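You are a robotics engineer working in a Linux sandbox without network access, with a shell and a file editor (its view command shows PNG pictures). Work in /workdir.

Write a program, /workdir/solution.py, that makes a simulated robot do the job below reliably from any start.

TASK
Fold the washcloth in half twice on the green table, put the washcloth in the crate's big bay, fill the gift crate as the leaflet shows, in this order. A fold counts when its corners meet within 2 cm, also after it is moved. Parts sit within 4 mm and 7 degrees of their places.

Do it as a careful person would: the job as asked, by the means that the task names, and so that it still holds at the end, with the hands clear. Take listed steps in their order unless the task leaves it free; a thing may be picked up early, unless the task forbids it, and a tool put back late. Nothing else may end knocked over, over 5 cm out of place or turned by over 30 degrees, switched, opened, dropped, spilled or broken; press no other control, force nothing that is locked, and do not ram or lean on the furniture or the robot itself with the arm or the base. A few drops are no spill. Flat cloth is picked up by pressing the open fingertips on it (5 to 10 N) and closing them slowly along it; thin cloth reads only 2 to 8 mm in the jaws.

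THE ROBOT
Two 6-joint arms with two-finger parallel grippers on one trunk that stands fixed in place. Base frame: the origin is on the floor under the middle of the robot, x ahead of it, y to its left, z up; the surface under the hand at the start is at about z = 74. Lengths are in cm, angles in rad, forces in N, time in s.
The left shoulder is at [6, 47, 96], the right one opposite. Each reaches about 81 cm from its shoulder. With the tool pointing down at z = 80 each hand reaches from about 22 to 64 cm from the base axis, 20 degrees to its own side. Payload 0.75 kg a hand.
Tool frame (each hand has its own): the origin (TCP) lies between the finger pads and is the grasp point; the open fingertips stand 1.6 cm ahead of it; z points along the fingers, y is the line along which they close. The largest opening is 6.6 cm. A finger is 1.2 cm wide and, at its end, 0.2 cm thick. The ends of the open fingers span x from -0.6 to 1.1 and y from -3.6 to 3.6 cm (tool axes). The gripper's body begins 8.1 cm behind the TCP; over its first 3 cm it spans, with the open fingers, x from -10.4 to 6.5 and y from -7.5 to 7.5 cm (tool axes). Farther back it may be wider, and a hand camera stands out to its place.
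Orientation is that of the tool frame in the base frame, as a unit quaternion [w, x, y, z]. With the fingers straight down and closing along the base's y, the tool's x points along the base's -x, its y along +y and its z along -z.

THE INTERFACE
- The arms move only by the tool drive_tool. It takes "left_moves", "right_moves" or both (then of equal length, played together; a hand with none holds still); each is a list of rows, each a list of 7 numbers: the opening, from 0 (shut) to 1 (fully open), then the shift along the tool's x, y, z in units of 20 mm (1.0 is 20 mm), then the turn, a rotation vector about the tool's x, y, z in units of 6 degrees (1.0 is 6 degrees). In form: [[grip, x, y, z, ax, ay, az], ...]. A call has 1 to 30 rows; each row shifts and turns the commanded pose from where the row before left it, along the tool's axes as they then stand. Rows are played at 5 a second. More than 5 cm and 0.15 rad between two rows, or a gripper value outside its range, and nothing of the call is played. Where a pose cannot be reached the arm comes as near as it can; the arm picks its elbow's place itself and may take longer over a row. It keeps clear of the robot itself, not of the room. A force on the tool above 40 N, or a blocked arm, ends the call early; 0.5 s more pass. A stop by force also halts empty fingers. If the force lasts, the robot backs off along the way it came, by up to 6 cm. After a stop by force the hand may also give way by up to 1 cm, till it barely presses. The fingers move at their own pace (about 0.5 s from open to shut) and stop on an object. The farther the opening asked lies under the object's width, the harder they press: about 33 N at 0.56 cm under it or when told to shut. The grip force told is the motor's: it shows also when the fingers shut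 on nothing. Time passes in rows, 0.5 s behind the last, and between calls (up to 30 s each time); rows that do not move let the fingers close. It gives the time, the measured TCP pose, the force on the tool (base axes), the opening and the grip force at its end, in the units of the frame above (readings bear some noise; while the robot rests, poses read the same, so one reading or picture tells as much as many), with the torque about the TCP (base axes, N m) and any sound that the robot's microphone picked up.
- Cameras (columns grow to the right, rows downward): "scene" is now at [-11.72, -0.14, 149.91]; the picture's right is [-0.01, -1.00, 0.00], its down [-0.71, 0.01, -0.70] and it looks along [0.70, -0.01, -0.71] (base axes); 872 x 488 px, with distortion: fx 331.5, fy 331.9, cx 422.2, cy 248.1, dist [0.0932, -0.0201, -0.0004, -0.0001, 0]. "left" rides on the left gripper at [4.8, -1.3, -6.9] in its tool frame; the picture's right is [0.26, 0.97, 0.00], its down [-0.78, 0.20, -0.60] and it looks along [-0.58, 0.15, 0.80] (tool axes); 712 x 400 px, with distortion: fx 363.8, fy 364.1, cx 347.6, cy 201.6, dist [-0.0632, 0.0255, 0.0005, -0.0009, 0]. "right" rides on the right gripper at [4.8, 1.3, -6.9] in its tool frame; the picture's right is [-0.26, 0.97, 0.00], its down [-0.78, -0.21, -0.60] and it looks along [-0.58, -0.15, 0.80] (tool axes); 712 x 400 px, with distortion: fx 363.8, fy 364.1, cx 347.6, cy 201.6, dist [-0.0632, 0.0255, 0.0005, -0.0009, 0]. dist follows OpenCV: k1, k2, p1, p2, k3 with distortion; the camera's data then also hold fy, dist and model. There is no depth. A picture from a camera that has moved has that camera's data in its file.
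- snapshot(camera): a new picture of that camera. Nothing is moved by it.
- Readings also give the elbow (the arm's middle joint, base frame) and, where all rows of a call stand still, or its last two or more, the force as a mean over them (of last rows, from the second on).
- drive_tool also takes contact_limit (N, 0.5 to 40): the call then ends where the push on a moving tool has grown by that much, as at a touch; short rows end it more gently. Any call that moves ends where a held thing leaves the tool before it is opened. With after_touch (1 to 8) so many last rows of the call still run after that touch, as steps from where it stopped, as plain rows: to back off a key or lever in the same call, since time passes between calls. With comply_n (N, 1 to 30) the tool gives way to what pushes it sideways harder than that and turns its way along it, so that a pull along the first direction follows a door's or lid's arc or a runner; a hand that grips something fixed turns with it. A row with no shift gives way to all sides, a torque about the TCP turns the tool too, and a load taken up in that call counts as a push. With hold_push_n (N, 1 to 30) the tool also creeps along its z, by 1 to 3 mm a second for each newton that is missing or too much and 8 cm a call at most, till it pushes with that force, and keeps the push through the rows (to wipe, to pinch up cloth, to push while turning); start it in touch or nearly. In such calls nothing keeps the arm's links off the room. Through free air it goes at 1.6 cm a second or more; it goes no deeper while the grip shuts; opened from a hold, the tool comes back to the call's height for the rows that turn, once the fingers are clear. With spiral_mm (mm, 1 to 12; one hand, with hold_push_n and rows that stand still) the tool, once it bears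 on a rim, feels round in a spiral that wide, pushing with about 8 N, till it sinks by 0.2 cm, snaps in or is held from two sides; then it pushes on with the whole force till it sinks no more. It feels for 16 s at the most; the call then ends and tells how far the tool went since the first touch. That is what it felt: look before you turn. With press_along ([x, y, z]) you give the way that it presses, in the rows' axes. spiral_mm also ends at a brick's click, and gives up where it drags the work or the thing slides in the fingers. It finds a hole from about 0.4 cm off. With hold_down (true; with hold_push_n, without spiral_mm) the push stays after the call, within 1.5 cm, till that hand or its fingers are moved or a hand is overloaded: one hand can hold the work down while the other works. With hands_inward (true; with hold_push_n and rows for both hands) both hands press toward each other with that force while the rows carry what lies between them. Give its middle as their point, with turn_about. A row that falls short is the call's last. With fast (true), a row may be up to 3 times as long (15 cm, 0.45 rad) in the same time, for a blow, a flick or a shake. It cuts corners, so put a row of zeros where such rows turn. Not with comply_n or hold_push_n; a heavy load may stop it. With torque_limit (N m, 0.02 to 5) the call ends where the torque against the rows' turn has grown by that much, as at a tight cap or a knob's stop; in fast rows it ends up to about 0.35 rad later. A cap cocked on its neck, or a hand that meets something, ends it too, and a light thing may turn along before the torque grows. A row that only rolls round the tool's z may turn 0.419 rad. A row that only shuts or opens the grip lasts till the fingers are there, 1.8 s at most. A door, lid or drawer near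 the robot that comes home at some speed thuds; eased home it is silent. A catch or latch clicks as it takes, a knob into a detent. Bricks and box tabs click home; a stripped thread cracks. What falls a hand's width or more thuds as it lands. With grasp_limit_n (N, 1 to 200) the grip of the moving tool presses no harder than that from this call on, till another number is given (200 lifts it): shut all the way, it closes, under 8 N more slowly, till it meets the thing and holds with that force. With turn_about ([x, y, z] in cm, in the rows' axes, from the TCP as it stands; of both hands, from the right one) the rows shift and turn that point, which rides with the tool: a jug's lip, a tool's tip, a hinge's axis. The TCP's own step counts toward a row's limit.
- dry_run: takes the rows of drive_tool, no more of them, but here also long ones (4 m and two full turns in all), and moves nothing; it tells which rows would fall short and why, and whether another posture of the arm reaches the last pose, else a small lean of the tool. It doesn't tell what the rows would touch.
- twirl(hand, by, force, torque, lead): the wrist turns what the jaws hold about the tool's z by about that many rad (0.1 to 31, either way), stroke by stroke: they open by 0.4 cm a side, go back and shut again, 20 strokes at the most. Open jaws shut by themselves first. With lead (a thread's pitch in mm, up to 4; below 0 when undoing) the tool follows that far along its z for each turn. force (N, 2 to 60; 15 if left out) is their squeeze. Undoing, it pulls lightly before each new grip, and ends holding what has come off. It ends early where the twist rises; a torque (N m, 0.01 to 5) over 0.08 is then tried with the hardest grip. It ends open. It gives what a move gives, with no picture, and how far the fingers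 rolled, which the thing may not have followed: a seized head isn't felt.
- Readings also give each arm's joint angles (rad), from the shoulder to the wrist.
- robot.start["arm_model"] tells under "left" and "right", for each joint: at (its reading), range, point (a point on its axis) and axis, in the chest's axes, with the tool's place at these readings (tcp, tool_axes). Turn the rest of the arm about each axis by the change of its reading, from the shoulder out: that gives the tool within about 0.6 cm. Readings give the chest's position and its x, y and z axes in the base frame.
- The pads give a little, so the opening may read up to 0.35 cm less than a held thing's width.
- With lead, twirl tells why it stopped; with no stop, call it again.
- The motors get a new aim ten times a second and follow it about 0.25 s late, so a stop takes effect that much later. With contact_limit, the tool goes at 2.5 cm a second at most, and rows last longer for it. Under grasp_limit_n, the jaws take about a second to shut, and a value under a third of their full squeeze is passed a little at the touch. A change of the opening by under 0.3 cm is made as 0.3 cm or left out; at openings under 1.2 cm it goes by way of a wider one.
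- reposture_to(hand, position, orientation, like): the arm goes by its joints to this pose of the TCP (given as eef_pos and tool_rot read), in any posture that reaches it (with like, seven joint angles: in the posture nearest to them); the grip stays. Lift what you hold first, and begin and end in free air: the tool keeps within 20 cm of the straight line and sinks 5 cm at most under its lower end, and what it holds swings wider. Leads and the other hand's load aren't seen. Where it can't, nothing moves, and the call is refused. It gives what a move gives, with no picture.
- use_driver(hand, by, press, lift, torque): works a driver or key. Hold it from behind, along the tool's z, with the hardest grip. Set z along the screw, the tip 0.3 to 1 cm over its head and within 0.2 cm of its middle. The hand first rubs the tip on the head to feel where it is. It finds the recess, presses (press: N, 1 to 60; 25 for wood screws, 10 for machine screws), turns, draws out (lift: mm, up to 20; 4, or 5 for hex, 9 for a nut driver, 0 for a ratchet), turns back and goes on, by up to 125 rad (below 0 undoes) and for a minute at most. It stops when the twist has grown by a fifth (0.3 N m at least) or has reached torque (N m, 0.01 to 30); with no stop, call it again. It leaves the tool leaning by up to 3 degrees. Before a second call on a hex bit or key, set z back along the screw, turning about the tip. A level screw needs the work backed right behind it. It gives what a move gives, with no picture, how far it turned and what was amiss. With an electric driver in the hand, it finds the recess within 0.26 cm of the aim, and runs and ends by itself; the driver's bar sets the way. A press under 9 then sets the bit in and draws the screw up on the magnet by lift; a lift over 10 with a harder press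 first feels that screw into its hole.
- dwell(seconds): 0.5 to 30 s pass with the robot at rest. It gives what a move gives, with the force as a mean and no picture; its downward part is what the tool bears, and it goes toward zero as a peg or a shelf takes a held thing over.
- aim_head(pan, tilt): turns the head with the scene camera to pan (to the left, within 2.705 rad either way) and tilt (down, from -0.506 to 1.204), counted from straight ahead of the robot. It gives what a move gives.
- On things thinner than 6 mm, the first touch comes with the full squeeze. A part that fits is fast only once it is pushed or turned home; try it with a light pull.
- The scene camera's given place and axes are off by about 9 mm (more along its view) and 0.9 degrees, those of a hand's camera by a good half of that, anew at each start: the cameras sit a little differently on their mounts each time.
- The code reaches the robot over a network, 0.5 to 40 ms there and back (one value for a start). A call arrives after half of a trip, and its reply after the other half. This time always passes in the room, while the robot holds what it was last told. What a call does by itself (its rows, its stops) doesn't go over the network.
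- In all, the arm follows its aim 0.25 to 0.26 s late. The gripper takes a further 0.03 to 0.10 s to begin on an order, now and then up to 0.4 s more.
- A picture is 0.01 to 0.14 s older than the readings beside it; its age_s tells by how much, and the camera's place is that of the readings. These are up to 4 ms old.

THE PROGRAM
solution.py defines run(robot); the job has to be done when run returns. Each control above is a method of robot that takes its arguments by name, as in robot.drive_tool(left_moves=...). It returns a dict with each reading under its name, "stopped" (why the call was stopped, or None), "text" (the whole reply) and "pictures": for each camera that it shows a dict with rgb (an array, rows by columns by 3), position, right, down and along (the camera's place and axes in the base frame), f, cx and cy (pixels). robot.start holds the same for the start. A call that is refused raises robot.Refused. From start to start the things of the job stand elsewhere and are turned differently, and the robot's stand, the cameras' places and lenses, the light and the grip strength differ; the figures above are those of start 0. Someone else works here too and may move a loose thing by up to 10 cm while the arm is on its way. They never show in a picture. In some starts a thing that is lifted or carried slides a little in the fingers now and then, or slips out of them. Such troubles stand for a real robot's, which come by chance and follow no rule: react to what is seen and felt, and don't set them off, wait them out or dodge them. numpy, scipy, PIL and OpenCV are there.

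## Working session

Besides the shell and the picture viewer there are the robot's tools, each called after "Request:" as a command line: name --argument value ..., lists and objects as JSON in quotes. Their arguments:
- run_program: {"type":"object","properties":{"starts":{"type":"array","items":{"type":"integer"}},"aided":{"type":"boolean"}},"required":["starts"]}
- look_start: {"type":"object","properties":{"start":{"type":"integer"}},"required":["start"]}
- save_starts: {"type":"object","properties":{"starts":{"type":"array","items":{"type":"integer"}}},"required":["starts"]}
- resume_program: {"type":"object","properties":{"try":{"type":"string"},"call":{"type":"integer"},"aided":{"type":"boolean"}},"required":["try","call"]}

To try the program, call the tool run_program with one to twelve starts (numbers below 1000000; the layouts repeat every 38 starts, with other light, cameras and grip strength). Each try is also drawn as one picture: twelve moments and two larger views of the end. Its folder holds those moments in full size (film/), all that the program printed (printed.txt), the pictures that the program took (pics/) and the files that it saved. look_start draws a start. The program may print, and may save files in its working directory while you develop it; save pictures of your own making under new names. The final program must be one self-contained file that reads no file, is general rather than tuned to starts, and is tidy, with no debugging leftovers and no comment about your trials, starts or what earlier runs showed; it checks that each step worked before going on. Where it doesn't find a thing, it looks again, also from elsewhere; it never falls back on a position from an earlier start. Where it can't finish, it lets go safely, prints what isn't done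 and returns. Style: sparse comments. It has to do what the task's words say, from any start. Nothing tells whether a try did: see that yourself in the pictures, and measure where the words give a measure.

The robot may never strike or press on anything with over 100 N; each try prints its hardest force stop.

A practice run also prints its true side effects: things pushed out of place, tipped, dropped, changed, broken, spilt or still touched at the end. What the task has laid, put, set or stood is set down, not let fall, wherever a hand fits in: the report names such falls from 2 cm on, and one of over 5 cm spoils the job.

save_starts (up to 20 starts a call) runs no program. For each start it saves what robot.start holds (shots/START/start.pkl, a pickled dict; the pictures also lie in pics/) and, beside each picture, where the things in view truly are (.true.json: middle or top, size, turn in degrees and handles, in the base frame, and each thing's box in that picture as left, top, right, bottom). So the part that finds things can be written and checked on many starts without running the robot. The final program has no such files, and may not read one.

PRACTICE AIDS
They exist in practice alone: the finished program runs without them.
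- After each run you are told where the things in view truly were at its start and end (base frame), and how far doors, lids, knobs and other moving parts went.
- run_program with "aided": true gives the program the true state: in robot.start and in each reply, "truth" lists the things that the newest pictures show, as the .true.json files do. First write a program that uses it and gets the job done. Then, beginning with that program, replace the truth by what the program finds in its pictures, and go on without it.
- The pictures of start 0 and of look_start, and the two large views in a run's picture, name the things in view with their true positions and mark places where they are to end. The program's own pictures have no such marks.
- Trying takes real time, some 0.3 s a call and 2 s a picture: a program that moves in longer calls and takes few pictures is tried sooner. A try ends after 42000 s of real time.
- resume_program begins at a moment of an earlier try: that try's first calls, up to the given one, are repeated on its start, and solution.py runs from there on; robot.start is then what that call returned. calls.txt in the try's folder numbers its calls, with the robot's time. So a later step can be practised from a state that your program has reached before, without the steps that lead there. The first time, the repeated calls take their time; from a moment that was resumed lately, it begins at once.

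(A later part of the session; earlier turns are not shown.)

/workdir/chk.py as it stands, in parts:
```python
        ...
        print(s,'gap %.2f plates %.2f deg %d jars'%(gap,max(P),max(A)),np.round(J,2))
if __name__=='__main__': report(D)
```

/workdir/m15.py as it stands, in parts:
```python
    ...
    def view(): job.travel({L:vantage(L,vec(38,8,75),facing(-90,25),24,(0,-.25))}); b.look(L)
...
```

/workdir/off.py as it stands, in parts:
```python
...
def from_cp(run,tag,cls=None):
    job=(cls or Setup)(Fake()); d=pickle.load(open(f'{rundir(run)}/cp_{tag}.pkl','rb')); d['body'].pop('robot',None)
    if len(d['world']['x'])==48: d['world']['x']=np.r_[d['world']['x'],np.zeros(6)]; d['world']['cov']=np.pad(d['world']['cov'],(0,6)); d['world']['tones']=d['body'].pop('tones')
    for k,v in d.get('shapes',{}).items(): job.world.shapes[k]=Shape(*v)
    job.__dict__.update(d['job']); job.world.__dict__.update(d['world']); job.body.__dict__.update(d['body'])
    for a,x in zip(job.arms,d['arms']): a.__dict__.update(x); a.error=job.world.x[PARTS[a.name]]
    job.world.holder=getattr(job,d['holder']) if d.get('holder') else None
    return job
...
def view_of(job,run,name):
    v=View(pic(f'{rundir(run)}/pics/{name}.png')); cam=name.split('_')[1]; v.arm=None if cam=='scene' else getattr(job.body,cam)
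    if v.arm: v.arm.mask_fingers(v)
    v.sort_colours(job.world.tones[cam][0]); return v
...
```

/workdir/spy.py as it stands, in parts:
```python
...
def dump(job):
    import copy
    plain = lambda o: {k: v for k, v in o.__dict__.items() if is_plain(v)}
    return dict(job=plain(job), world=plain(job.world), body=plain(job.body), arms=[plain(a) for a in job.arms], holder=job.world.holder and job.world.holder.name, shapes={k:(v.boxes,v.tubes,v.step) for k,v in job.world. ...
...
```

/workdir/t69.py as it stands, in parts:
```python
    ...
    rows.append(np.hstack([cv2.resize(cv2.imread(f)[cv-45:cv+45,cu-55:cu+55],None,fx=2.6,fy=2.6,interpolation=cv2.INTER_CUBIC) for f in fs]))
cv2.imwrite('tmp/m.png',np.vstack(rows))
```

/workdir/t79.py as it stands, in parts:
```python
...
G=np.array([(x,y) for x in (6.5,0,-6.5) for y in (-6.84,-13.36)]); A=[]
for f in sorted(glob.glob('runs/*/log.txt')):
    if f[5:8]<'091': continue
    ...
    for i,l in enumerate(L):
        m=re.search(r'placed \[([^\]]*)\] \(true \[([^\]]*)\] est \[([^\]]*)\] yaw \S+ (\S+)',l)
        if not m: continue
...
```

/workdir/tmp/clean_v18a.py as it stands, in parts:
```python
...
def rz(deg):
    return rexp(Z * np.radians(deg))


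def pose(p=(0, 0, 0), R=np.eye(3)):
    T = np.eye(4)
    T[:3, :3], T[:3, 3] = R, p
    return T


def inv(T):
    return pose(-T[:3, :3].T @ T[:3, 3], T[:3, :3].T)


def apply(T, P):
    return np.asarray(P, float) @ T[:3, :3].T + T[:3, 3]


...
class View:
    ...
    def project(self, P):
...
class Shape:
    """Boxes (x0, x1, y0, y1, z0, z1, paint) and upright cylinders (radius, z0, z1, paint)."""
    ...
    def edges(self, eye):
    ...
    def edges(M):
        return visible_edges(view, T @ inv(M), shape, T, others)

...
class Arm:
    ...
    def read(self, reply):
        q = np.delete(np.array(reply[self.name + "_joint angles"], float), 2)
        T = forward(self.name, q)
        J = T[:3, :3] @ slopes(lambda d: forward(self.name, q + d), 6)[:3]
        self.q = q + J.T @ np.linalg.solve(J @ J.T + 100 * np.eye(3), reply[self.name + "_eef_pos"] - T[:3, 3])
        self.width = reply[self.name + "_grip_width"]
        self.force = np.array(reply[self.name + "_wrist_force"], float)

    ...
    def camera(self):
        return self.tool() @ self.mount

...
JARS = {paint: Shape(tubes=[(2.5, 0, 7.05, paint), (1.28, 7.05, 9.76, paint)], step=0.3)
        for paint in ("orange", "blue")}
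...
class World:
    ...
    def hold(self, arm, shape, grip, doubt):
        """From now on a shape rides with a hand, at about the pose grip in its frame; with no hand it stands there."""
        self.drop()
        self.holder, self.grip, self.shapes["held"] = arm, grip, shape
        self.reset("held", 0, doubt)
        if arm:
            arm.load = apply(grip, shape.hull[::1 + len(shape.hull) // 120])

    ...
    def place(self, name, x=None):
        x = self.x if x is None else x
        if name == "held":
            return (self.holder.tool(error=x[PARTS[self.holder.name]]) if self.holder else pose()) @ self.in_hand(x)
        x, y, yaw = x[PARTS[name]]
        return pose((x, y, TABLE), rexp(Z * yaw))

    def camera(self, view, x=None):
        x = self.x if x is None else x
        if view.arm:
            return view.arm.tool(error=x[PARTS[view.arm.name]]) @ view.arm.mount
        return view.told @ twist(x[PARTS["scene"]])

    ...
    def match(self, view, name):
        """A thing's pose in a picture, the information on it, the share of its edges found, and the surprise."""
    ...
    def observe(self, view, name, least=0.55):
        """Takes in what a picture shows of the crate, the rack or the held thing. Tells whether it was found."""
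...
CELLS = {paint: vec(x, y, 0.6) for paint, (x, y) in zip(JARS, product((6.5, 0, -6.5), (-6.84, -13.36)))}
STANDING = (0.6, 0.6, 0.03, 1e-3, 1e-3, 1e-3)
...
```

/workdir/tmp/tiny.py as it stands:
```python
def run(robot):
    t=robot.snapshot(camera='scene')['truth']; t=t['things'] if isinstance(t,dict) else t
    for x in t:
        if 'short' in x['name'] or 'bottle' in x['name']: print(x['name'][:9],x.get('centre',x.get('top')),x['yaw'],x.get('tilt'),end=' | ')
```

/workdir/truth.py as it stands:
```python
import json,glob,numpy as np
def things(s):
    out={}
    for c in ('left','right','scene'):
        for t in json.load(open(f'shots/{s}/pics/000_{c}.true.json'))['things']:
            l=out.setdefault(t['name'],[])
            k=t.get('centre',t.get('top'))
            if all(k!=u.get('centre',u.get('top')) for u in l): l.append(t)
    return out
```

```bash
cd /workdir && cat > t80.py <<'E'
from off import *
import re
def cases(tags=('s5','s6')):
    for f in sorted(glob.glob('runs/*/log.txt')):
        if f[5:8]<'091': continue
        L=open(f).read().splitlines(); run=f[5:-8]
        for tag,paint in zip(('s5','s6','s7','s8','s9','s10'),JARS):
            if tag not in tags: continue
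            i=[k for k,l in enumerate(L) if f'CHECKPOINT {tag} ' in l]
            if not i or 'placed' not in L[i[0]-2]: continue
            m=re.search(r'placed \[([^\]]*)\] \(true \[([^\]]*)\] est \[([^\]]*)\] yaw \S+ (\S+)',L[i[0]-2]); call=int(L[i[0]][:3])
            snaps=[int(l.split()[0]) for l in open(f'runs/{run}/calls.txt') if 'snapshot' in l]
            pics=sorted(p.split('/')[-1][:-4] for p in glob.glob(f'runs/{run}/pics/*.png'))[3:]
            if call not in snaps or len(snaps)!=len(pics): continue
            yield run,tag,paint,pics[snaps.index(call)],np.array(m[2].split(),float),np.array(m[3].split(),float),float(m[4])
def draw(view,job,T,shape,k=3):
    im=cv2.resize(np.ascontiguousarray(view.rgb if hasattr(view,'rgb') else view.img).astype(np.uint8)[...,::-1],None,fx=k,fy=k,interpolation=cv2.INTER_CUBIC)
    cam=job.world.camera(view); P,_=shape.edges((inv(T)@cam)[:3,3]); uv=view.project(apply(inv(cam)@T,P))
    for u in uv: cv2.circle(im,tuple(((u+.5)*k-.5).round().astype(int)),1,(0,255,0),-1)
    c=(uv.mean(0)*k).astype(int); im=np.pad(im,((400,400),(400,400),(0,0))); return im[c[1]+400-330:c[1]+400+330,c[0]+400-250:c[0]+400+250]
if __name__=='__main__':
    C=list(cases()); print(len(C)); ims=[]
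    for run,tag,paint,name,tr,es,yaw in C:
        if np.linalg.norm((tr-es)[:2])<0.2 and len(ims)%3: continue
        job=from_cp(run,tag); v=view_of(job,run,name); T=job.world.place('crate')@pose((*es[:2],.6)); ims.append(draw(v,job,T,JARS[paint])); print(run,paint,tr-es)
        if len(ims)==6: break
    cv2.imwrite('tmp/m.png',np.vstack([np.hstack(ims[:3]),np.hstack(ims[3:6])]))
E
python3 t80.py
```

```text
56
091_start56 orange [-0.09 -0.07  0.  ]
091_start61 orange [-0.32 -0.17  0.03]
091_start71 orange [-0.12  0.37  0.04]
091_start71 blue [0.12 0.16 0.  ]
091_start75 blue [-0.34 -0.2   0.02]
094_start88 blue [-0.33 -0.09  0.02]
```

View /workdir/tmp/m.png

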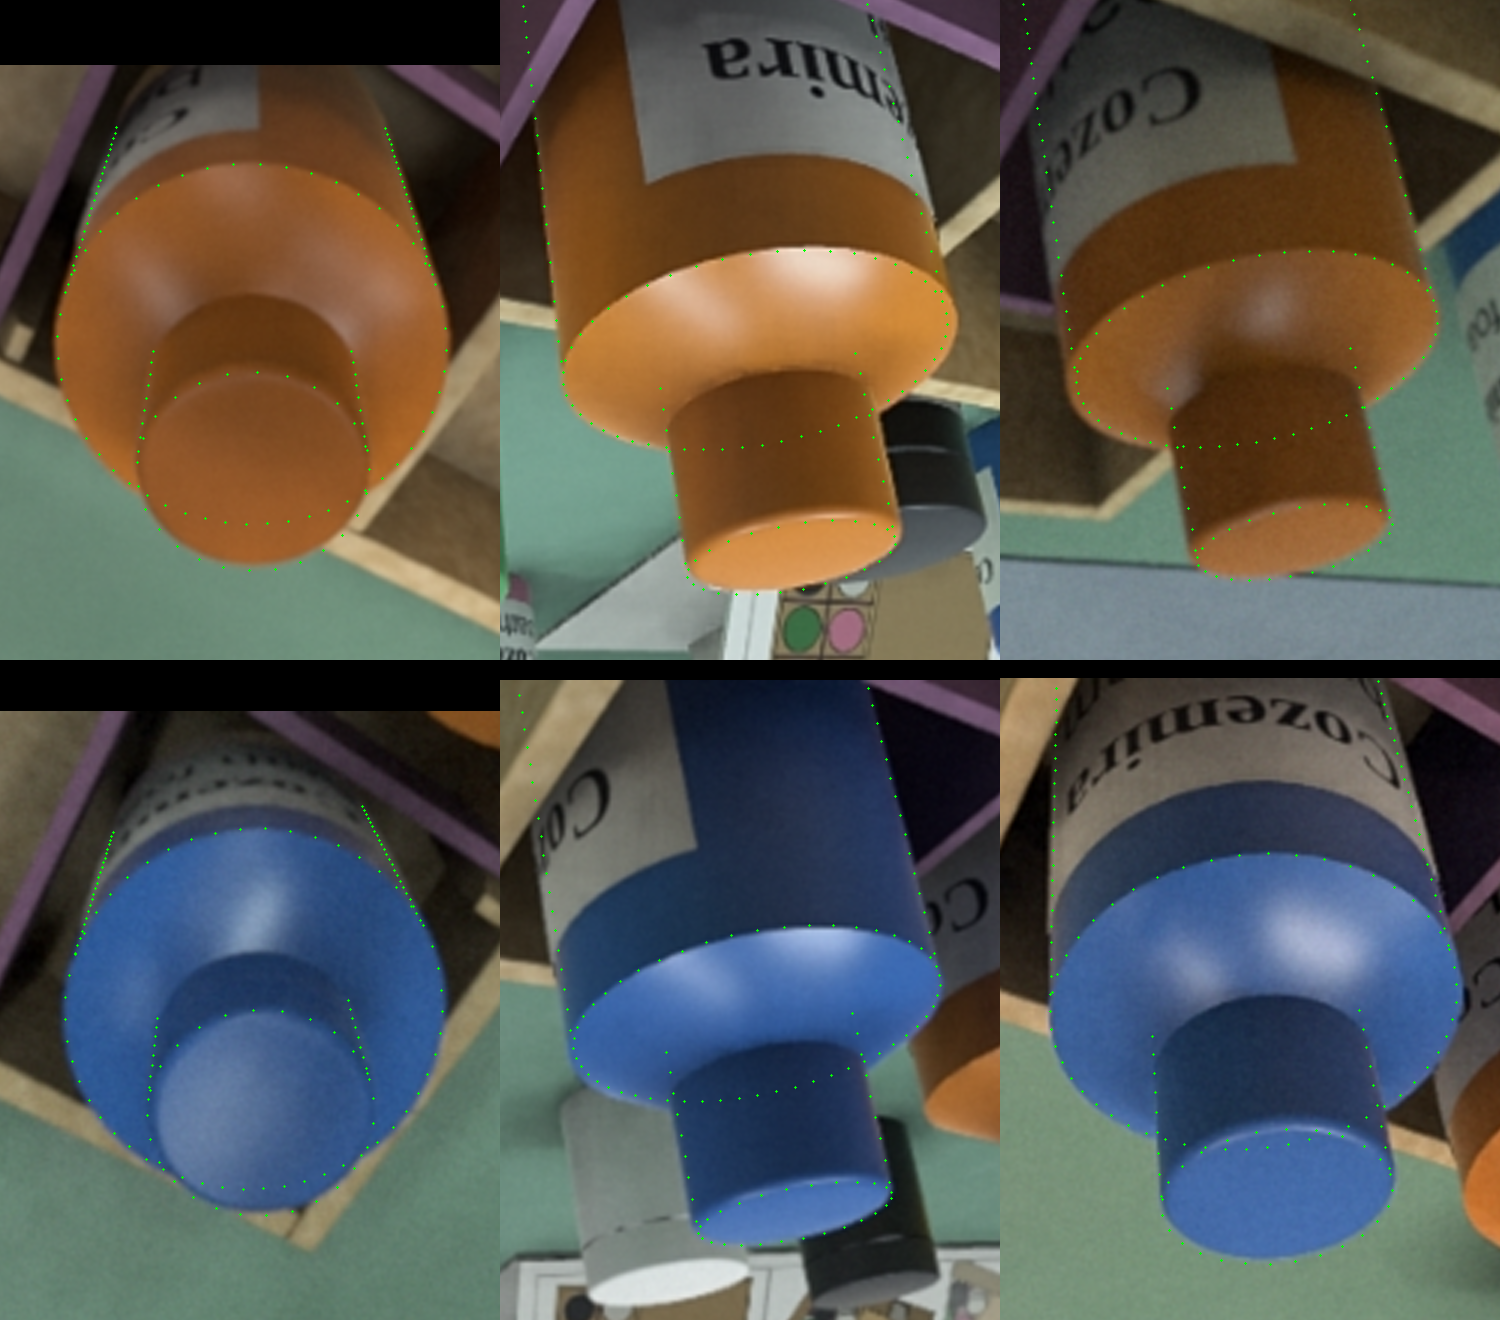

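```bash
cd /workdir && cat > t81.py <<'E'
from t80 import *
from multiprocessing import Pool
import os
VAR=[(2.5,7.05,1.28,9.76),(2.5,7.15,1.28,9.76),(2.5,7.25,1.28,9.76),(2.5,7.15,1.25,9.8),(2.5,7.1,1.25,9.8),(2.5,7.05,1.25,9.8),(2.5,7.15,1.22,9.8),(2.48,7.1,1.25,9.8),(2.52,7.1,1.25,9.8),(2.5,7.1,1.25,9.7)]
def one(c):
    run,tag,paint,name,tr,es,yaw=c; out=[]
    for r1,h1,r2,h2 in VAR:
        job=from_cp(run,tag); w=job.world; v=view_of(job,run,name); w.packed.pop(paint,None)
        S=Shape(tubes=[(r1,0,h1,paint),(r2,h1,h2,paint)],step=.3)
        w.hold(None,S,w.place('crate')@pose(CELLS[paint],rz(yaw)),STANDING); share=w.match(v,'held')[2]; w.observe(v,'held')
        p=(inv(w.place('crate'))@w.place('held'))[:3,3]; e=rz(-yaw)@(tr-p)
        cam=w.camera(v); d=cam[:3,3]-w.place('held')[:3,3]-7*Z
        out.append((*e[:2],share,np.degrees(np.arctan2(d[2],np.hypot(*d[:2])))))
    return out
if __name__=='__main__':
    C=list(cases()); print(os.cpu_count())
    R=np.array(Pool(4).map(one,C)); pickle.dump(R,open('tmp/t81.pkl','wb'))
    low=R[:,0,3]<45; print(low.sum(),np.sort(R[:,0,3]).round())
    for k,v in enumerate(VAR): print(v,'low',R[low,k,:3].mean(0),R[low,k,:2].std(0),'high',R[~low,k,:3].mean(0),R[~low,k,:2].std(0))
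E
time OMP_NUM_THREADS=1 python3 t81.py
```

```text
2
18 [25. 29. 29. 32. 36. 37. 38. 38. 38. 39. 41. 41. 42. 43. 44. 44. 44. 44. 48. 50. 51. 52. 53. 54. 56. 56. 59. 59. 60. 62. 62. 63. 64. 67. 68. 68. 68. 68. 68. 68. 69. 69. 69. 69. 69. 70. 70. 70. 70.
 70. 70. 71. 71. 71. 72. 72.]
(2.5, 7.05, 1.28, 9.76) low [-0.21  0.05  0.7 ] [0.1  0.07] high [-0.07  0.03  0.79] [0.05 0.06]
(2.5, 7.15, 1.28, 9.76) low [-0.07  0.04  0.83] [0.07 0.08] high [-0.03  0.03  0.86] [0.05 0.06]
(2.5, 7.25, 1.28, 9.76) low [0.03 0.02 0.91] [0.07 0.08] high [-0.    0.02  0.9 ] [0.05 0.06]
(2.5, 7.15, 1.25, 9.8) low [-0.08  0.03  0.77] [0.07 0.07] high [-0.03  0.02  0.87] [0.05 0.06]
(2.5, 7.1, 1.25, 9.8) low [-0.12  0.04  0.68] [0.08 0.06] high [-0.05  0.03  0.84] [0.05 0.06]
(2.5, 7.05, 1.25, 9.8) low [-0.16  0.04  0.61] [0.1 0.1] high [-0.07  0.03  0.8 ] [0.05 0.06]
(2.5, 7.15, 1.22, 9.8) low [-0.06  0.03  0.71] [0.07 0.07] high [-0.03  0.02  0.87] [0.05 0.06]
(2.48, 7.1, 1.25, 9.8) low [-0.13  0.02  0.67] [0.11 0.07] high [-0.04  0.02  0.79] [0.05 0.06]
(2.52, 7.1, 1.25, 9.8) low [-0.12  0.04  0.7 ] [0.07 0.07] high [-0.06  0.03  0.85] [0.05 0.06]
(2.5, 7.1, 1.25, 9.7) low [-0.09  0.04  0.81] [0.06 0.08] high [-0.05  0.03  0.91] [0.05 0.06]
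real	3m3.348s
user	5m46.522s
sys	0m11.184s
```

```bash
cd /workdir && sed -i 's/^VAR=.*/VAR=[(2.5,7.2,1.25,9.7),(2.5,7.25,1.25,9.7),(2.5,7.2,1.28,9.7),(2.5,7.3,1.28,9.76),(2.5,7.22,1.26,9.73)]/' t81.py && sed -i 's/Pool(4)/Pool(2)/' t81.py && OMP_NUM_THREADS=1 python3 t81.py | tail -5
cat > t82.py <<'E'
from t80 import *
from multiprocessing import Pool
VAR=[(0,0),(0,.08),(0,-.08),(.03,0),(-.03,0)]
def one(c):
    run,tag,paint,name,tr,es,yaw=c; out=[]
    for dr,dh in VAR:
        job=from_cp(run,tag); w=job.world; v=view_of(job,run,name); w.packed.pop(paint,None)
        r,_,h,_=JARS[paint].tubes[0]; S=Shape(tubes=[(r+dr,0,h+dh,paint)],step=.3)
        w.hold(None,S,w.place('crate')@pose(CELLS[paint],rz(yaw)),STANDING); share=w.match(v,'held')[2]; w.observe(v,'held')
        p=(inv(w.place('crate'))@w.place('held'))[:3,3]; e=rz(-yaw)@(tr-p)
        out.append((*e[:2],share))
    return out
if __name__=='__main__':
    C=list(cases(('s7','s8','s9','s10'))); R=np.array(Pool(2).map(one,C))
    for p in list(JARS)[2:]:
        m=np.array([c[2]==p for c in C])
        for k,v in enumerate(VAR): print(p,v,R[m,k].mean(0),R[m,k,:2].std(0))
E
OMP_NUM_THREADS=1 python3 t82.py
```

```text
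(2.5, 7.2, 1.25, 9.7) low [0.02 0.02 0.9 ] [0.07 0.08] high [-0.02  0.02  0.92] [0.05 0.06]
(2.5, 7.25, 1.25, 9.7) low [0.04 0.02 0.81] [0.07 0.08] high [-0.01  0.02  0.9 ] [0.05 0.06]
(2.5, 7.2, 1.28, 9.7) low [0.01 0.03 0.91] [0.07 0.08] high [-0.02  0.02  0.9 ] [0.05 0.06]
(2.5, 7.3, 1.28, 9.76) low [0.06 0.02 0.86] [0.07 0.08] high [0.01 0.01 0.88] [0.05 0.06]
(2.5, 7.22, 1.26, 9.73) low [0.02 0.02 0.92] [0.07 0.08] high [-0.01  0.02  0.92] [0.05 0.06]
pink (0, 0) [0.02 0.02 0.93] [0.05 0.06]
pink (0, 0.08) [0.05 0.02 0.93] [0.05 0.06]
pink (0, -0.08) [-0.01  0.03  0.94] [0.05 0.06]
pink (0.03, 0) [-0.04  0.03  0.93] [0.05 0.06]
pink (-0.03, 0) [0.07 0.02 0.93] [0.07 0.06]
green (0, 0) [-0.02 -0.01  0.91] [0.08 0.07]
green (0, 0.08) [ 0.02 -0.01  0.9 ] [0.08 0.07]
green (0, -0.08) [-0.05 -0.    0.9 ] [0.07 0.07]
green (0.03, 0) [-0.05 -0.    0.89] [0.07 0.07]
green (-0.03, 0) [ 0.01 -0.01  0.89] [0.11 0.07]
white (0, 0) [ 0.   -0.01  0.96] [0.05 0.06]
white (0, 0.08) [ 0.03 -0.02  0.97] [0.05 0.06]
white (0, -0.08) [-0.02 -0.    0.97] [0.05 0.06]
white (0.03, 0) [-0.02 -0.01  0.97] [0.05 0.06]
white (-0.03, 0) [ 0.03 -0.01  0.97] [0.06 0.06]
black (0, 0) [-0.05  0.01  0.74] [0.08 0.07]
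black (0, 0.08) [-0.02  0.01  0.69] [0.08 0.08]
black (0, -0.08) [-0.07  0.03  0.77] [0.06 0.07]
black (0.03, 0) [-0.08  0.02  0.66] [0.08 0.07]
black (-0.03, 0) [-0.02  0.01  0.76] [0.07 0.07]
```

```bash
cd /workdir && cat > t83.py <<'E'
import glob,re,numpy as np,sys
np.set_printoptions(precision=2,suppress=True,linewidth=200,floatmode='fixed')
for f in sorted(glob.glob('runs/*/log.txt')):
    if f[5:8]<sys.argv[1]: continue
    t=open(f).read(); g=lambda k:[np.array(m.split(),float).reshape(4,3) for m in re.findall(r'CORNERS '+k+r' \[([^\]]*)\]',t)]
    if not g('before fold_first') or not g('before stow'): continue
    C0=g('before fold_first')[0][:,:2]; d=C0-C0.mean(0); o=[np.argmax(d@k) for k in ((-1,1),(1,1),(1,-1),(-1,-1))]
    C=g('before fold_second')[-1][o,:2]; y=(C[0]+C[1]-C[2]-C[3]); y/=np.linalg.norm(y); R=np.array([(y[1],-y[0]),y])
    S=g('before stow')[-1][o][:,:2]@R.T; S-=S[0]; dd=(S[2,1]+S[3,1]-S[1,1])/2
    lo=re.findall(r'tip low \[([^\]]*)\] (\S+) (\S+)',t); top=re.findall(r'tip top \[([^\]]*)\] (\S+)',t); cr=re.findall(r'crease high (\S+)',t); w=re.findall(r'lifted None \(([\d.]+)\)',t)
    first=re.findall(r'crease high \S+ (\S+)',t)
    E=g('end')[-1][o] if g('end') else np.zeros((4,3))
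    s=f'{f[5:-8]:18} d {dd:5.2f} top {S[3,1]:5.2f} enddy {E[0,1]-E[3,1]:4.1f} w {w} crease {cr} first {first}'
    if lo and top: s+=f' low {float(lo[-1][0].split()[1]):.2f} left {lo[-1][1]} want {lo[-1][2]} resid {top[-1][1]} left-tip {float(lo[-1][1])-float(top[-1][0].split()[1]):.2f}'
    print(s.replace("'",''))
E
python3 t83.py 097
```

```text
097_start100       d  0.15 top  0.00 enddy  0.8 w [0.61, 1.19] crease [-0.62, -0.39] first [15.16]
097_start102       d -0.25 top -0.31 enddy  1.3 w [0.63, 1.01] crease [-0.37] first [15.16]
097_start118       d  0.10 top  0.00 enddy  1.4 w [0.61, 1.05] crease [-0.54, -0.34] first [15.25]
097_start75        d  1.38 top  1.17 enddy -0.6 w [0.60, 1.41] crease [-0.70, -0.53, -0.24] first [15.21]
097_start77        d  0.15 top  0.30 enddy -0.1 w [0.60, 1.20] crease [-0.24] first [15.19]
097_start85        d  0.20 top  0.30 enddy -0.1 w [0.64, 1.29] crease [-0.39] first [15.25]
097_start95        d  0.05 top  0.00 enddy  0.9 w [0.59, 1.29] crease [-0.54, -0.39] first [15.16]
102_start66        d  0.01 top -0.08 enddy  0.9 w [0.59, 1.19] crease [-0.52, -0.38] first [15.20] low 10.51 left 16.03 want 0.80 resid -0.28 left-tip 5.11
102_start67        d -0.25 top -0.19 enddy  1.3 w [0.67, 1.09] crease [-0.75, -0.28] first [15.20] low 10.69 left 16.05 want 0.61 resid -0.09 left-tip 5.29
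102_start69        d -0.25 top  0.30 enddy -0.3 w [0.84, 1.37] crease [0.23] first [15.36]
102_start70        d -0.05 top -0.20 enddy  1.4 w [0.65, 1.06] crease [-0.46] first [15.20] low 10.08 left 15.86 want 0.80 resid -0.02 left-tip 5.58
102_start72        d -0.10 top  0.10 enddy  0.7 w [0.61, 1.12] crease [-0.22] first [15.11] low 10.26 left 16.04 want 0.80 resid -0.13 left-tip 5.48
102_start73        d  0.05 top  0.00 enddy  1.3 w [0.62, 1.06] crease [-0.44] first [15.16] low 9.39 left 15.57 want 0.80 resid -0.37 left-tip 5.67
102_start74        d  0.45 top  0.50 enddy -0.1 w [0.61, 1.15] crease [-0.83, -0.39] first [15.19] low 9.87 left 15.41 want 0.80 resid -0.50 left-tip 4.93
104_start368711    d  0.90 top  0.70 enddy  0.8 w [0.60, 1.20] crease [-0.59, -0.54] first [15.10] low 9.85 left 15.40 want 0.80 resid -0.24 left-tip 5.16
116_start214003    d -0.40 top  0.40 enddy  0.3 w [0.67, 1.27] crease [-1.04, -0.53] first [15.64] low 10.35 left 15.91 want 0.80 resid -0.05 left-tip 5.35
116_start399906    d -0.85 top -1.30 enddy  1.9 w [0.67, 1.00] crease [-0.54, -0.32] first [15.16] low 9.75 left 15.67 want 0.80 resid 0.08 left-tip 5.80
116_start893704    d  0.05 top -0.50 enddy  1.4 w [0.65, 1.24] crease [-0.49] first [14.91] low 9.89 left 15.57 want 0.80 resid -0.33 left-tip 5.21
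```

```bash
cd /workdir && for r in 102_start66 102_start67 102_start70 102_start72 102_start73 102_start74 104_start368711 116_start214003 116_start399906 116_start893704; do echo "$r: $(grep -h "tip low\|tip high\|tip top" runs/$r/log.txt | sed 's/^[0-9]* tip //; s/\[ *[-0-9.]* */[/' | tr '\n' '|')"; done; grep -n "def sweep" -A22 src/e_setup.py
```

```text
102_start66: low [10.51  2.64] 16.03 0.80|high [10.36  4.1 ] 0.47|high [10.92  4.66] -0.28|top [10.92  4.66] -0.28|
102_start67: low [10.69  2.77] 16.05 0.61|high [10.58  4.28] 0.22|high [10.76  4.68] -0.09|top [10.76  4.68] -0.09|
102_start70: low [10.08  2.64] 15.86 0.80|high [10.1   4.3 ] 0.23|high [10.28  4.53] -0.02|top [10.28  4.53] -0.02|
102_start72: low [10.26  2.71] 16.04 0.80|high [10.19  4.22] 0.37|high [10.56  4.62] -0.13|top [10.56  4.62] -0.13|
102_start73: low [9.39 2.68] 15.57 0.80|high [9.2  4.04] 0.54|high [9.9  4.69] -0.37|top [9.9  4.69] -0.37|
102_start74: low [9.87 2.64] 15.41 0.80|high [9.59 3.89] 0.67|high [10.48  4.73] -0.50|top [10.48  4.73] -0.50|
104_start368711: low [9.85 2.68] 15.40 0.80|high [9.7  4.1 ] 0.48|high [10.24  4.64] -0.24|top [10.24  4.64] -0.24|
116_start214003: low [10.35  2.67] 15.91 0.80|high [10.32  4.23] 0.31|high [10.56  4.61] -0.05|top [10.56  4.61] -0.05|
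116_start399906: low [9.75 2.71] 15.67 0.80|high [9.69 4.29] 0.35|high [9.87 4.54] 0.08|top [9.87 4.54] 0.08|
116_start893704: low [9.89 2.66] 15.57 0.80|high [9.77 4.02] 0.48|high [10.36  4.65] -0.33|top [10.36  4.65] -0.33|
98:    def sweep(self, keys, step=1.5, **options):
99-        """Moves hands in step with each other along straight lines through their poses."""
100-        paths = {arm: [] for arm in keys}
101-        for legs in zip(*(zip([arm.target(), *poses], poses) for arm, poses in keys.items())):
102-            moves = np.array([untwist(inv(A) @ B) for A, B in legs])
103-            n = int(max(np.linalg.norm(moves[:, :3], axis=1).max() / step,
104-                        np.linalg.norm(moves[:, 3:], axis=1).max() / 0.12)) + 1
105-            for arm, (A, B) in zip(keys, legs):
106-                paths[arm] += [arm.joints(blend(A, B, (i + 1) / n)) for i in range(n)]
107-        return self.body.play(paths, **options)
108-
109-    def park(self, *arms):
110-        goals = {arm: PARK[arm.name] for arm in arms or self.arms
111-                 if arm.lost or not np.allclose(arm.target(), PARK[arm.name], atol=0.3)}
112-        if goals:
113-            self.travel(goals)
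114-
115-    def gaze(self, pan):
116-        if pan != self.pan:
117-            self.pan = pan
118-            self.body.call("aim_head", pan=pan, tilt=0.85)
119-
120-    def overlook(self, arm, target, yaw, distance=30):
```

```bash
cd /workdir && cat > t84.py <<'E'
import glob,re,numpy as np,sys
np.set_printoptions(precision=2,suppress=True,linewidth=200,floatmode='fixed'); A=[]
for f in sorted(glob.glob('runs/*/log.txt')):
    if f[5:8]<sys.argv[1]: continue
    t=open(f).read(); g=lambda k:[np.array(m.split(),float).reshape(4,3) for m in re.findall(r'CORNERS '+k+r' \[([^\]]*)\]',t)]
    if not g('before fold_first') or not g('before stow') or not g('end'): continue
    C0=g('before fold_first')[0][:,:2]; d=C0-C0.mean(0); o=[np.argmax(d@k) for k in ((-1,1),(1,1),(1,-1),(-1,-1))]
    C=g('before fold_second')[-1][o,:2]; y=(C[0]+C[1]-C[2]-C[3]); y/=np.linalg.norm(y); R=np.array([(y[1],-y[0]),y])
    S0=g('before stow')[-1][o]; S=S0[:,:2]@R.T; S-=S[0]; E=g('end')[-1][o]; E=E-E[0]
    s=t[t.index('CORNERS before stow'):]; p=re.search(r'pinch \S+ \(\(\[([^\]]*)\] ([\d.]+)',s); w=re.search(r'lifted \S+ \(([\d.]+)',s); tr=re.search(r'trailing \[([^\]]*)\] (\S+)',s)
    sz=re.findall(r'cloth \[([^\]]*)\] \[([^\]]*)\]',t[:t.index('CORNERS before stow')])[-1]
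    A.append((float(w[1]),f'{f[5:-8]:18} w {w[1]} pinch {p[1]} {p[2]} at {sz[0]} size {sz[1]} yaw {np.degrees(np.arctan2(-y[0],y[1])):3.0f} top {S[3,1]:4.1f} change {E[1:,1]-S[1:,1]} dx {E[1:,0]-S[1:,0]} trail {tr[2]}'))
for a in sorted(A): print(a[1])
E
python3 t84.py 091
```

```text
091_start71        w 0.90 pinch -1.2   1.36  0.05 0.94 at 44.36  2.23 size 16.52 15.71 yaw   6 top -0.3 change [-0.74 -0.52 -0.77] dx [-0.33 -0.07  0.53] trail 20.41
094_start77        w 0.91 pinch -0.87  1.44  0.49 0.96 at 40.11  6.35 size 16.41 15.6  yaw  -1 top -0.9 change [-0.72 -0.82 -1.12] dx [0.11 0.00 0.48] trail 20.39
116_start399906    w 1.00 pinch -1.27  0.97  0.06 1.07 at 39.81  6.41 size 16.34 16.01 yaw   0 top -1.3 change [-0.60 -0.50 -0.60] dx [-0.70 -0.60 -0.40] trail 20.00
094_start84        w 1.01 pinch -1.1   1.3   0.18 1.03 at 39.74  6.83 size 16.46 15.57 yaw  -0 top -0.3 change [-1.11 -0.91 -0.80] dx [0.11 0.11 0.70] trail 20.07
097_start102       w 1.01 pinch -1.17  1.11  0.54 1.05 at 38.89  4.87 size 16.34 15.68 yaw   1 top -0.3 change [-1.29 -0.99 -0.99] dx [0.19 0.19 0.40] trail 20.09
097_start118       w 1.05 pinch -0.72  1.42  0.33 1.12 at 39.2   3.76 size 16.42 15.68 yaw  -1 top  0.0 change [-1.41 -1.40 -1.40] dx [-0.28 -0.08  0.10] trail 20.53
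091_start56        w 1.06 pinch -0.77  1.14  0.07 1.08 at 39.65  7.24 size 16.41 15.57 yaw   1 top  0.0 change [-0.69 -0.59 -0.32] dx [ 0.08 -0.02  0.80] trail 20.38
102_start70        w 1.06 pinch -0.85  1.13  0.32 1.10 at 39.83  6.54 size 16.49 15.72 yaw  -1 top -0.2 change [-1.41 -1.30 -1.20] dx [0.02 0.12 0.30] trail 19.97
102_start73        w 1.06 pinch -0.88  1.14  0.4  1.08 at 39.48  6.93 size 16.09 15.82 yaw   1 top  0.0 change [-1.39 -1.39 -1.30] dx [0.28 0.48 0.60] trail 19.72
095_start103       w 1.08 pinch -1.    1.16  0.42 1.10 at 39.68  8.45 size 16.47 15.7  yaw  -1 top -0.2 change [-1.11 -0.92 -0.81] dx [-0.38 -0.78 -0.30] trail 19.94
094_start78        w 1.09 pinch -0.65  1.13  0.04 1.10 at 39.09  4.89 size 16.35 15.59 yaw  -1 top -0.1 change [-1.21 -1.21 -1.09] dx [-0.99 -0.89 -0.30] trail 20.52
102_start67        w 1.09 pinch -0.9   1.18  0.2  1.12 at 39.99  7.03 size 16.4  15.32 yaw  -0 top -0.2 change [-1.11 -0.81 -1.11] dx [-0.30 -0.30 -0.30] trail 19.33
094_start83        w 1.11 pinch -0.74  1.07  0.11 1.15 at 39.44  6.89 size 16.37 15.65 yaw   0 top -0.4 change [0.31 0.31 0.41] dx [-0.31 -0.21 -0.30] trail 20.03
102_start72        w 1.12 pinch -0.82  1.28  0.15 1.16 at 40.41  6.91 size 16.4  15.47 yaw  -0 top  0.1 change [-1.10 -0.80 -0.80] dx [-0.50 -0.70 -0.30] trail 19.61
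102_start74        w 1.15 pinch -0.62  0.93  0.26 1.19 at 39.79  6.74 size 16.28 15.78 yaw  -1 top  0.5 change [-0.22 -0.21 -0.40] dx [-0.48 -0.27 -0.29] trail 18.62
095_start100       w 1.16 pinch -0.96  1.3  -0.   1.19 at 39.75  7.18 size 16.38 15.68 yaw  -1 top -0.4 change [-1.11 -0.91 -0.90] dx [-0.08 -0.29 -0.41] trail 19.87
095_start118       w 1.16 pinch -0.93  1.43  0.12 1.29 at 39.27  4.43 size 16.21 15.93 yaw  -1 top -1.1 change [-0.81 -0.51 -0.81] dx [-0.29 -0.30 -0.21] trail 18.67
094_start79        w 1.17 pinch -0.96  1.26  0.25 1.24 at 39.64  4.73 size 16.03 15.37 yaw   0 top  0.8 change [-0.80 -2.10 -1.90] dx [-0.10  0.10  0.60] trail 19.39
097_start100       w 1.19 pinch -0.76  1.16  0.27 1.26 at 39.68  6.71 size 16.53 15.77 yaw  -1 top  0.0 change [-0.81 -1.11 -0.80] dx [-0.29  0.02  0.20] trail 19.67
102_start66        w 1.19 pinch -1.    1.57  0.43 1.29 at 39.64  6.72 size 16.65 15.86 yaw  -2 top -0.1 change [-1.12 -1.22 -0.82] dx [-0.36 -0.56 -0.30] trail 17.29
097_start77        w 1.20 pinch -1.06  1.55  0.68 1.22 at 39.32  6.76 size 16.45 15.62 yaw  -1 top  0.3 change [ 0.08  0.19 -0.20] dx [0.03 0.03 0.11] trail 19.63
104_start368711    w 1.20 pinch -0.99  0.91  0.34 1.24 at 39.5   8.84 size 16.44 16.05 yaw   0 top  0.7 change [-1.10 -2.20 -1.50] dx [-0.30 -0.21 -0.40] trail 19.18
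094_start82        w 1.23 pinch -0.93  1.46  0.32 1.26 at 38.87  3.6  size 16.47 15.35 yaw   1 top  0.1 change [-1.28 -1.78 -1.69] dx [-0.52 -0.61 -0.20] trail 20.81
095_start95        w 1.23 pinch -1.1   1.11  0.07 1.40 at 40.23  6.13 size 16.46 15.46 yaw  -1 top -1.1 change [-0.81 -0.41 -0.61] dx [-0.19  0.10  0.19] trail 16.86
116_start893704    w 1.24 pinch -0.77  1.62  0.27 1.27 at 38.98  7.49 size 16.42 15.97 yaw   0 top -0.5 change [-0.50 -1.20 -0.90] dx [-0.10  0.30  0.40] trail 18.34
095_start114       w 1.25 pinch -1.07  1.4   0.12 1.29 at 39.37  5.4  size 16.22 15.44 yaw   1 top  0.1 change [-1.09 -0.89 -1.20] dx [-0.21 -0.20 -0.30] trail 16.78
095_start102       w 1.26 pinch -1.14  1.1   0.47 1.33 at 39.27  4.8  size 16.3  15.71 yaw   1 top -0.5 change [-0.89 -1.09 -0.59] dx [-0.41 -0.21 -0.69] trail 18.36
116_start214003    w 1.27 pinch -0.88  1.52  0.26 1.31 at 39.12  4.49 size 16.35 15.93 yaw  -0 top  0.4 change [-1.50 -0.91 -0.70] dx [ 0.12 -0.09 -0.30] trail 18.84
091_start61        w 1.29 pinch -0.72  1.34  0.29 1.37 at 38.6   7.75 size 16.16 15.6  yaw  -1 top -1.1 change [-0.41 -0.21 -0.20] dx [0.01 0.11 0.09] trail 18.26
091_start75        w 1.29 pinch -1.02  1.27  0.27 1.44 at 39.84  7.   size 16.32 15.47 yaw  -1 top -0.8 change [-0.93 -0.43 -0.62] dx [-0.18  0.11  0.18] trail 17.18
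094_start96        w 1.29 pinch -0.56  1.22  0.36 1.35 at 39.65  8.13 size 16.28 15.56 yaw  -1 top -0.1 change [-1.01 -1.01 -0.71] dx [-0.19  0.01  0.10] trail 18.68
097_start85        w 1.29 pinch -0.98  1.3   0.48 1.34 at 40.43  6.64 size 16.08 15.66 yaw  -0 top  0.3 change [-0.00 -0.10 -0.20] dx [-0.20  0.10 -0.20] trail 19.28
097_start95        w 1.29 pinch -0.98  1.14  0.27 1.37 at 39.92  6.19 size 16.6  15.76 yaw  -1 top  0.0 change [-0.91 -1.01 -0.90] dx [-0.28  0.12  0.50] trail 19.24
091_start53        w 1.30 pinch -1.04  1.33  0.15 1.35 at 39.36  8.11 size 16.41 15.63 yaw  -0 top -0.8 change [-1.00 -0.81 -0.90] dx [-0.39 -0.40 -0.30] trail 16.93
095_start85        w 1.32 pinch -0.93  1.33  0.46 1.40 at 40.35  5.96 size 16.16 15.41 yaw  -0 top -0.1 change [-0.91 -1.30 -0.80] dx [-0.49  0.01 -0.00] trail 18.44
095_start128       w 1.33 pinch -0.89  1.18  0.62 1.41 at 39.11  8.   size 16.23 15.52 yaw  -1 top -0.3 change [-0.41 -0.31 -0.80] dx [0.12 0.71 1.19] trail 19.83
095_start86        w 1.36 pinch -1.02  1.5   0.36 1.40 at 36.34  9.77 size 16.48 15.77 yaw   7 top  0.2 change [-1.42 -1.75 -0.97] dx [-0.02  0.10 -1.02] trail 20.72
095_start98        w 1.37 pinch -0.91  1.35  0.31 1.50 at 39.36  5.43 size 16.32 15.66 yaw  -1 top -0.1 change [-0.92 -1.11 -1.00] dx [-0.18 -0.07  0.10] trail 19.10
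102_start69        w 1.37 pinch -0.76  1.05  0.19 1.44 at 39.51  5.82 size 16.38 15.51 yaw  -0 top  0.3 change [-0.01 -0.21 -0.00] dx [-0.09  0.01  0.20] trail 19.78
091_start68        w 1.38 pinch -1.08  0.93  0.12 1.47 at 42.39  5.22 size 16.73 15.69 yaw   3 top -0.0 change [-1.07 -0.82 -0.99] dx [0.12 0.27 1.20] trail 17.48
097_start75        w 1.41 pinch -0.75  1.35  0.33 1.47 at 39.47  7.57 size 16.25 16.44 yaw  -1 top  1.2 change [ 0.19 -1.11 -0.57] dx [-0.48 -0.35 -0.48] trail 19.02
094_start88        w 1.43 pinch -0.69  1.18  0.28 1.50 at 39.61  5.96 size 16.41 15.4  yaw  -1 top  0.5 change [-0.72 -0.52 -0.70] dx [-0.27 -0.29  0.01] trail 17.64
```

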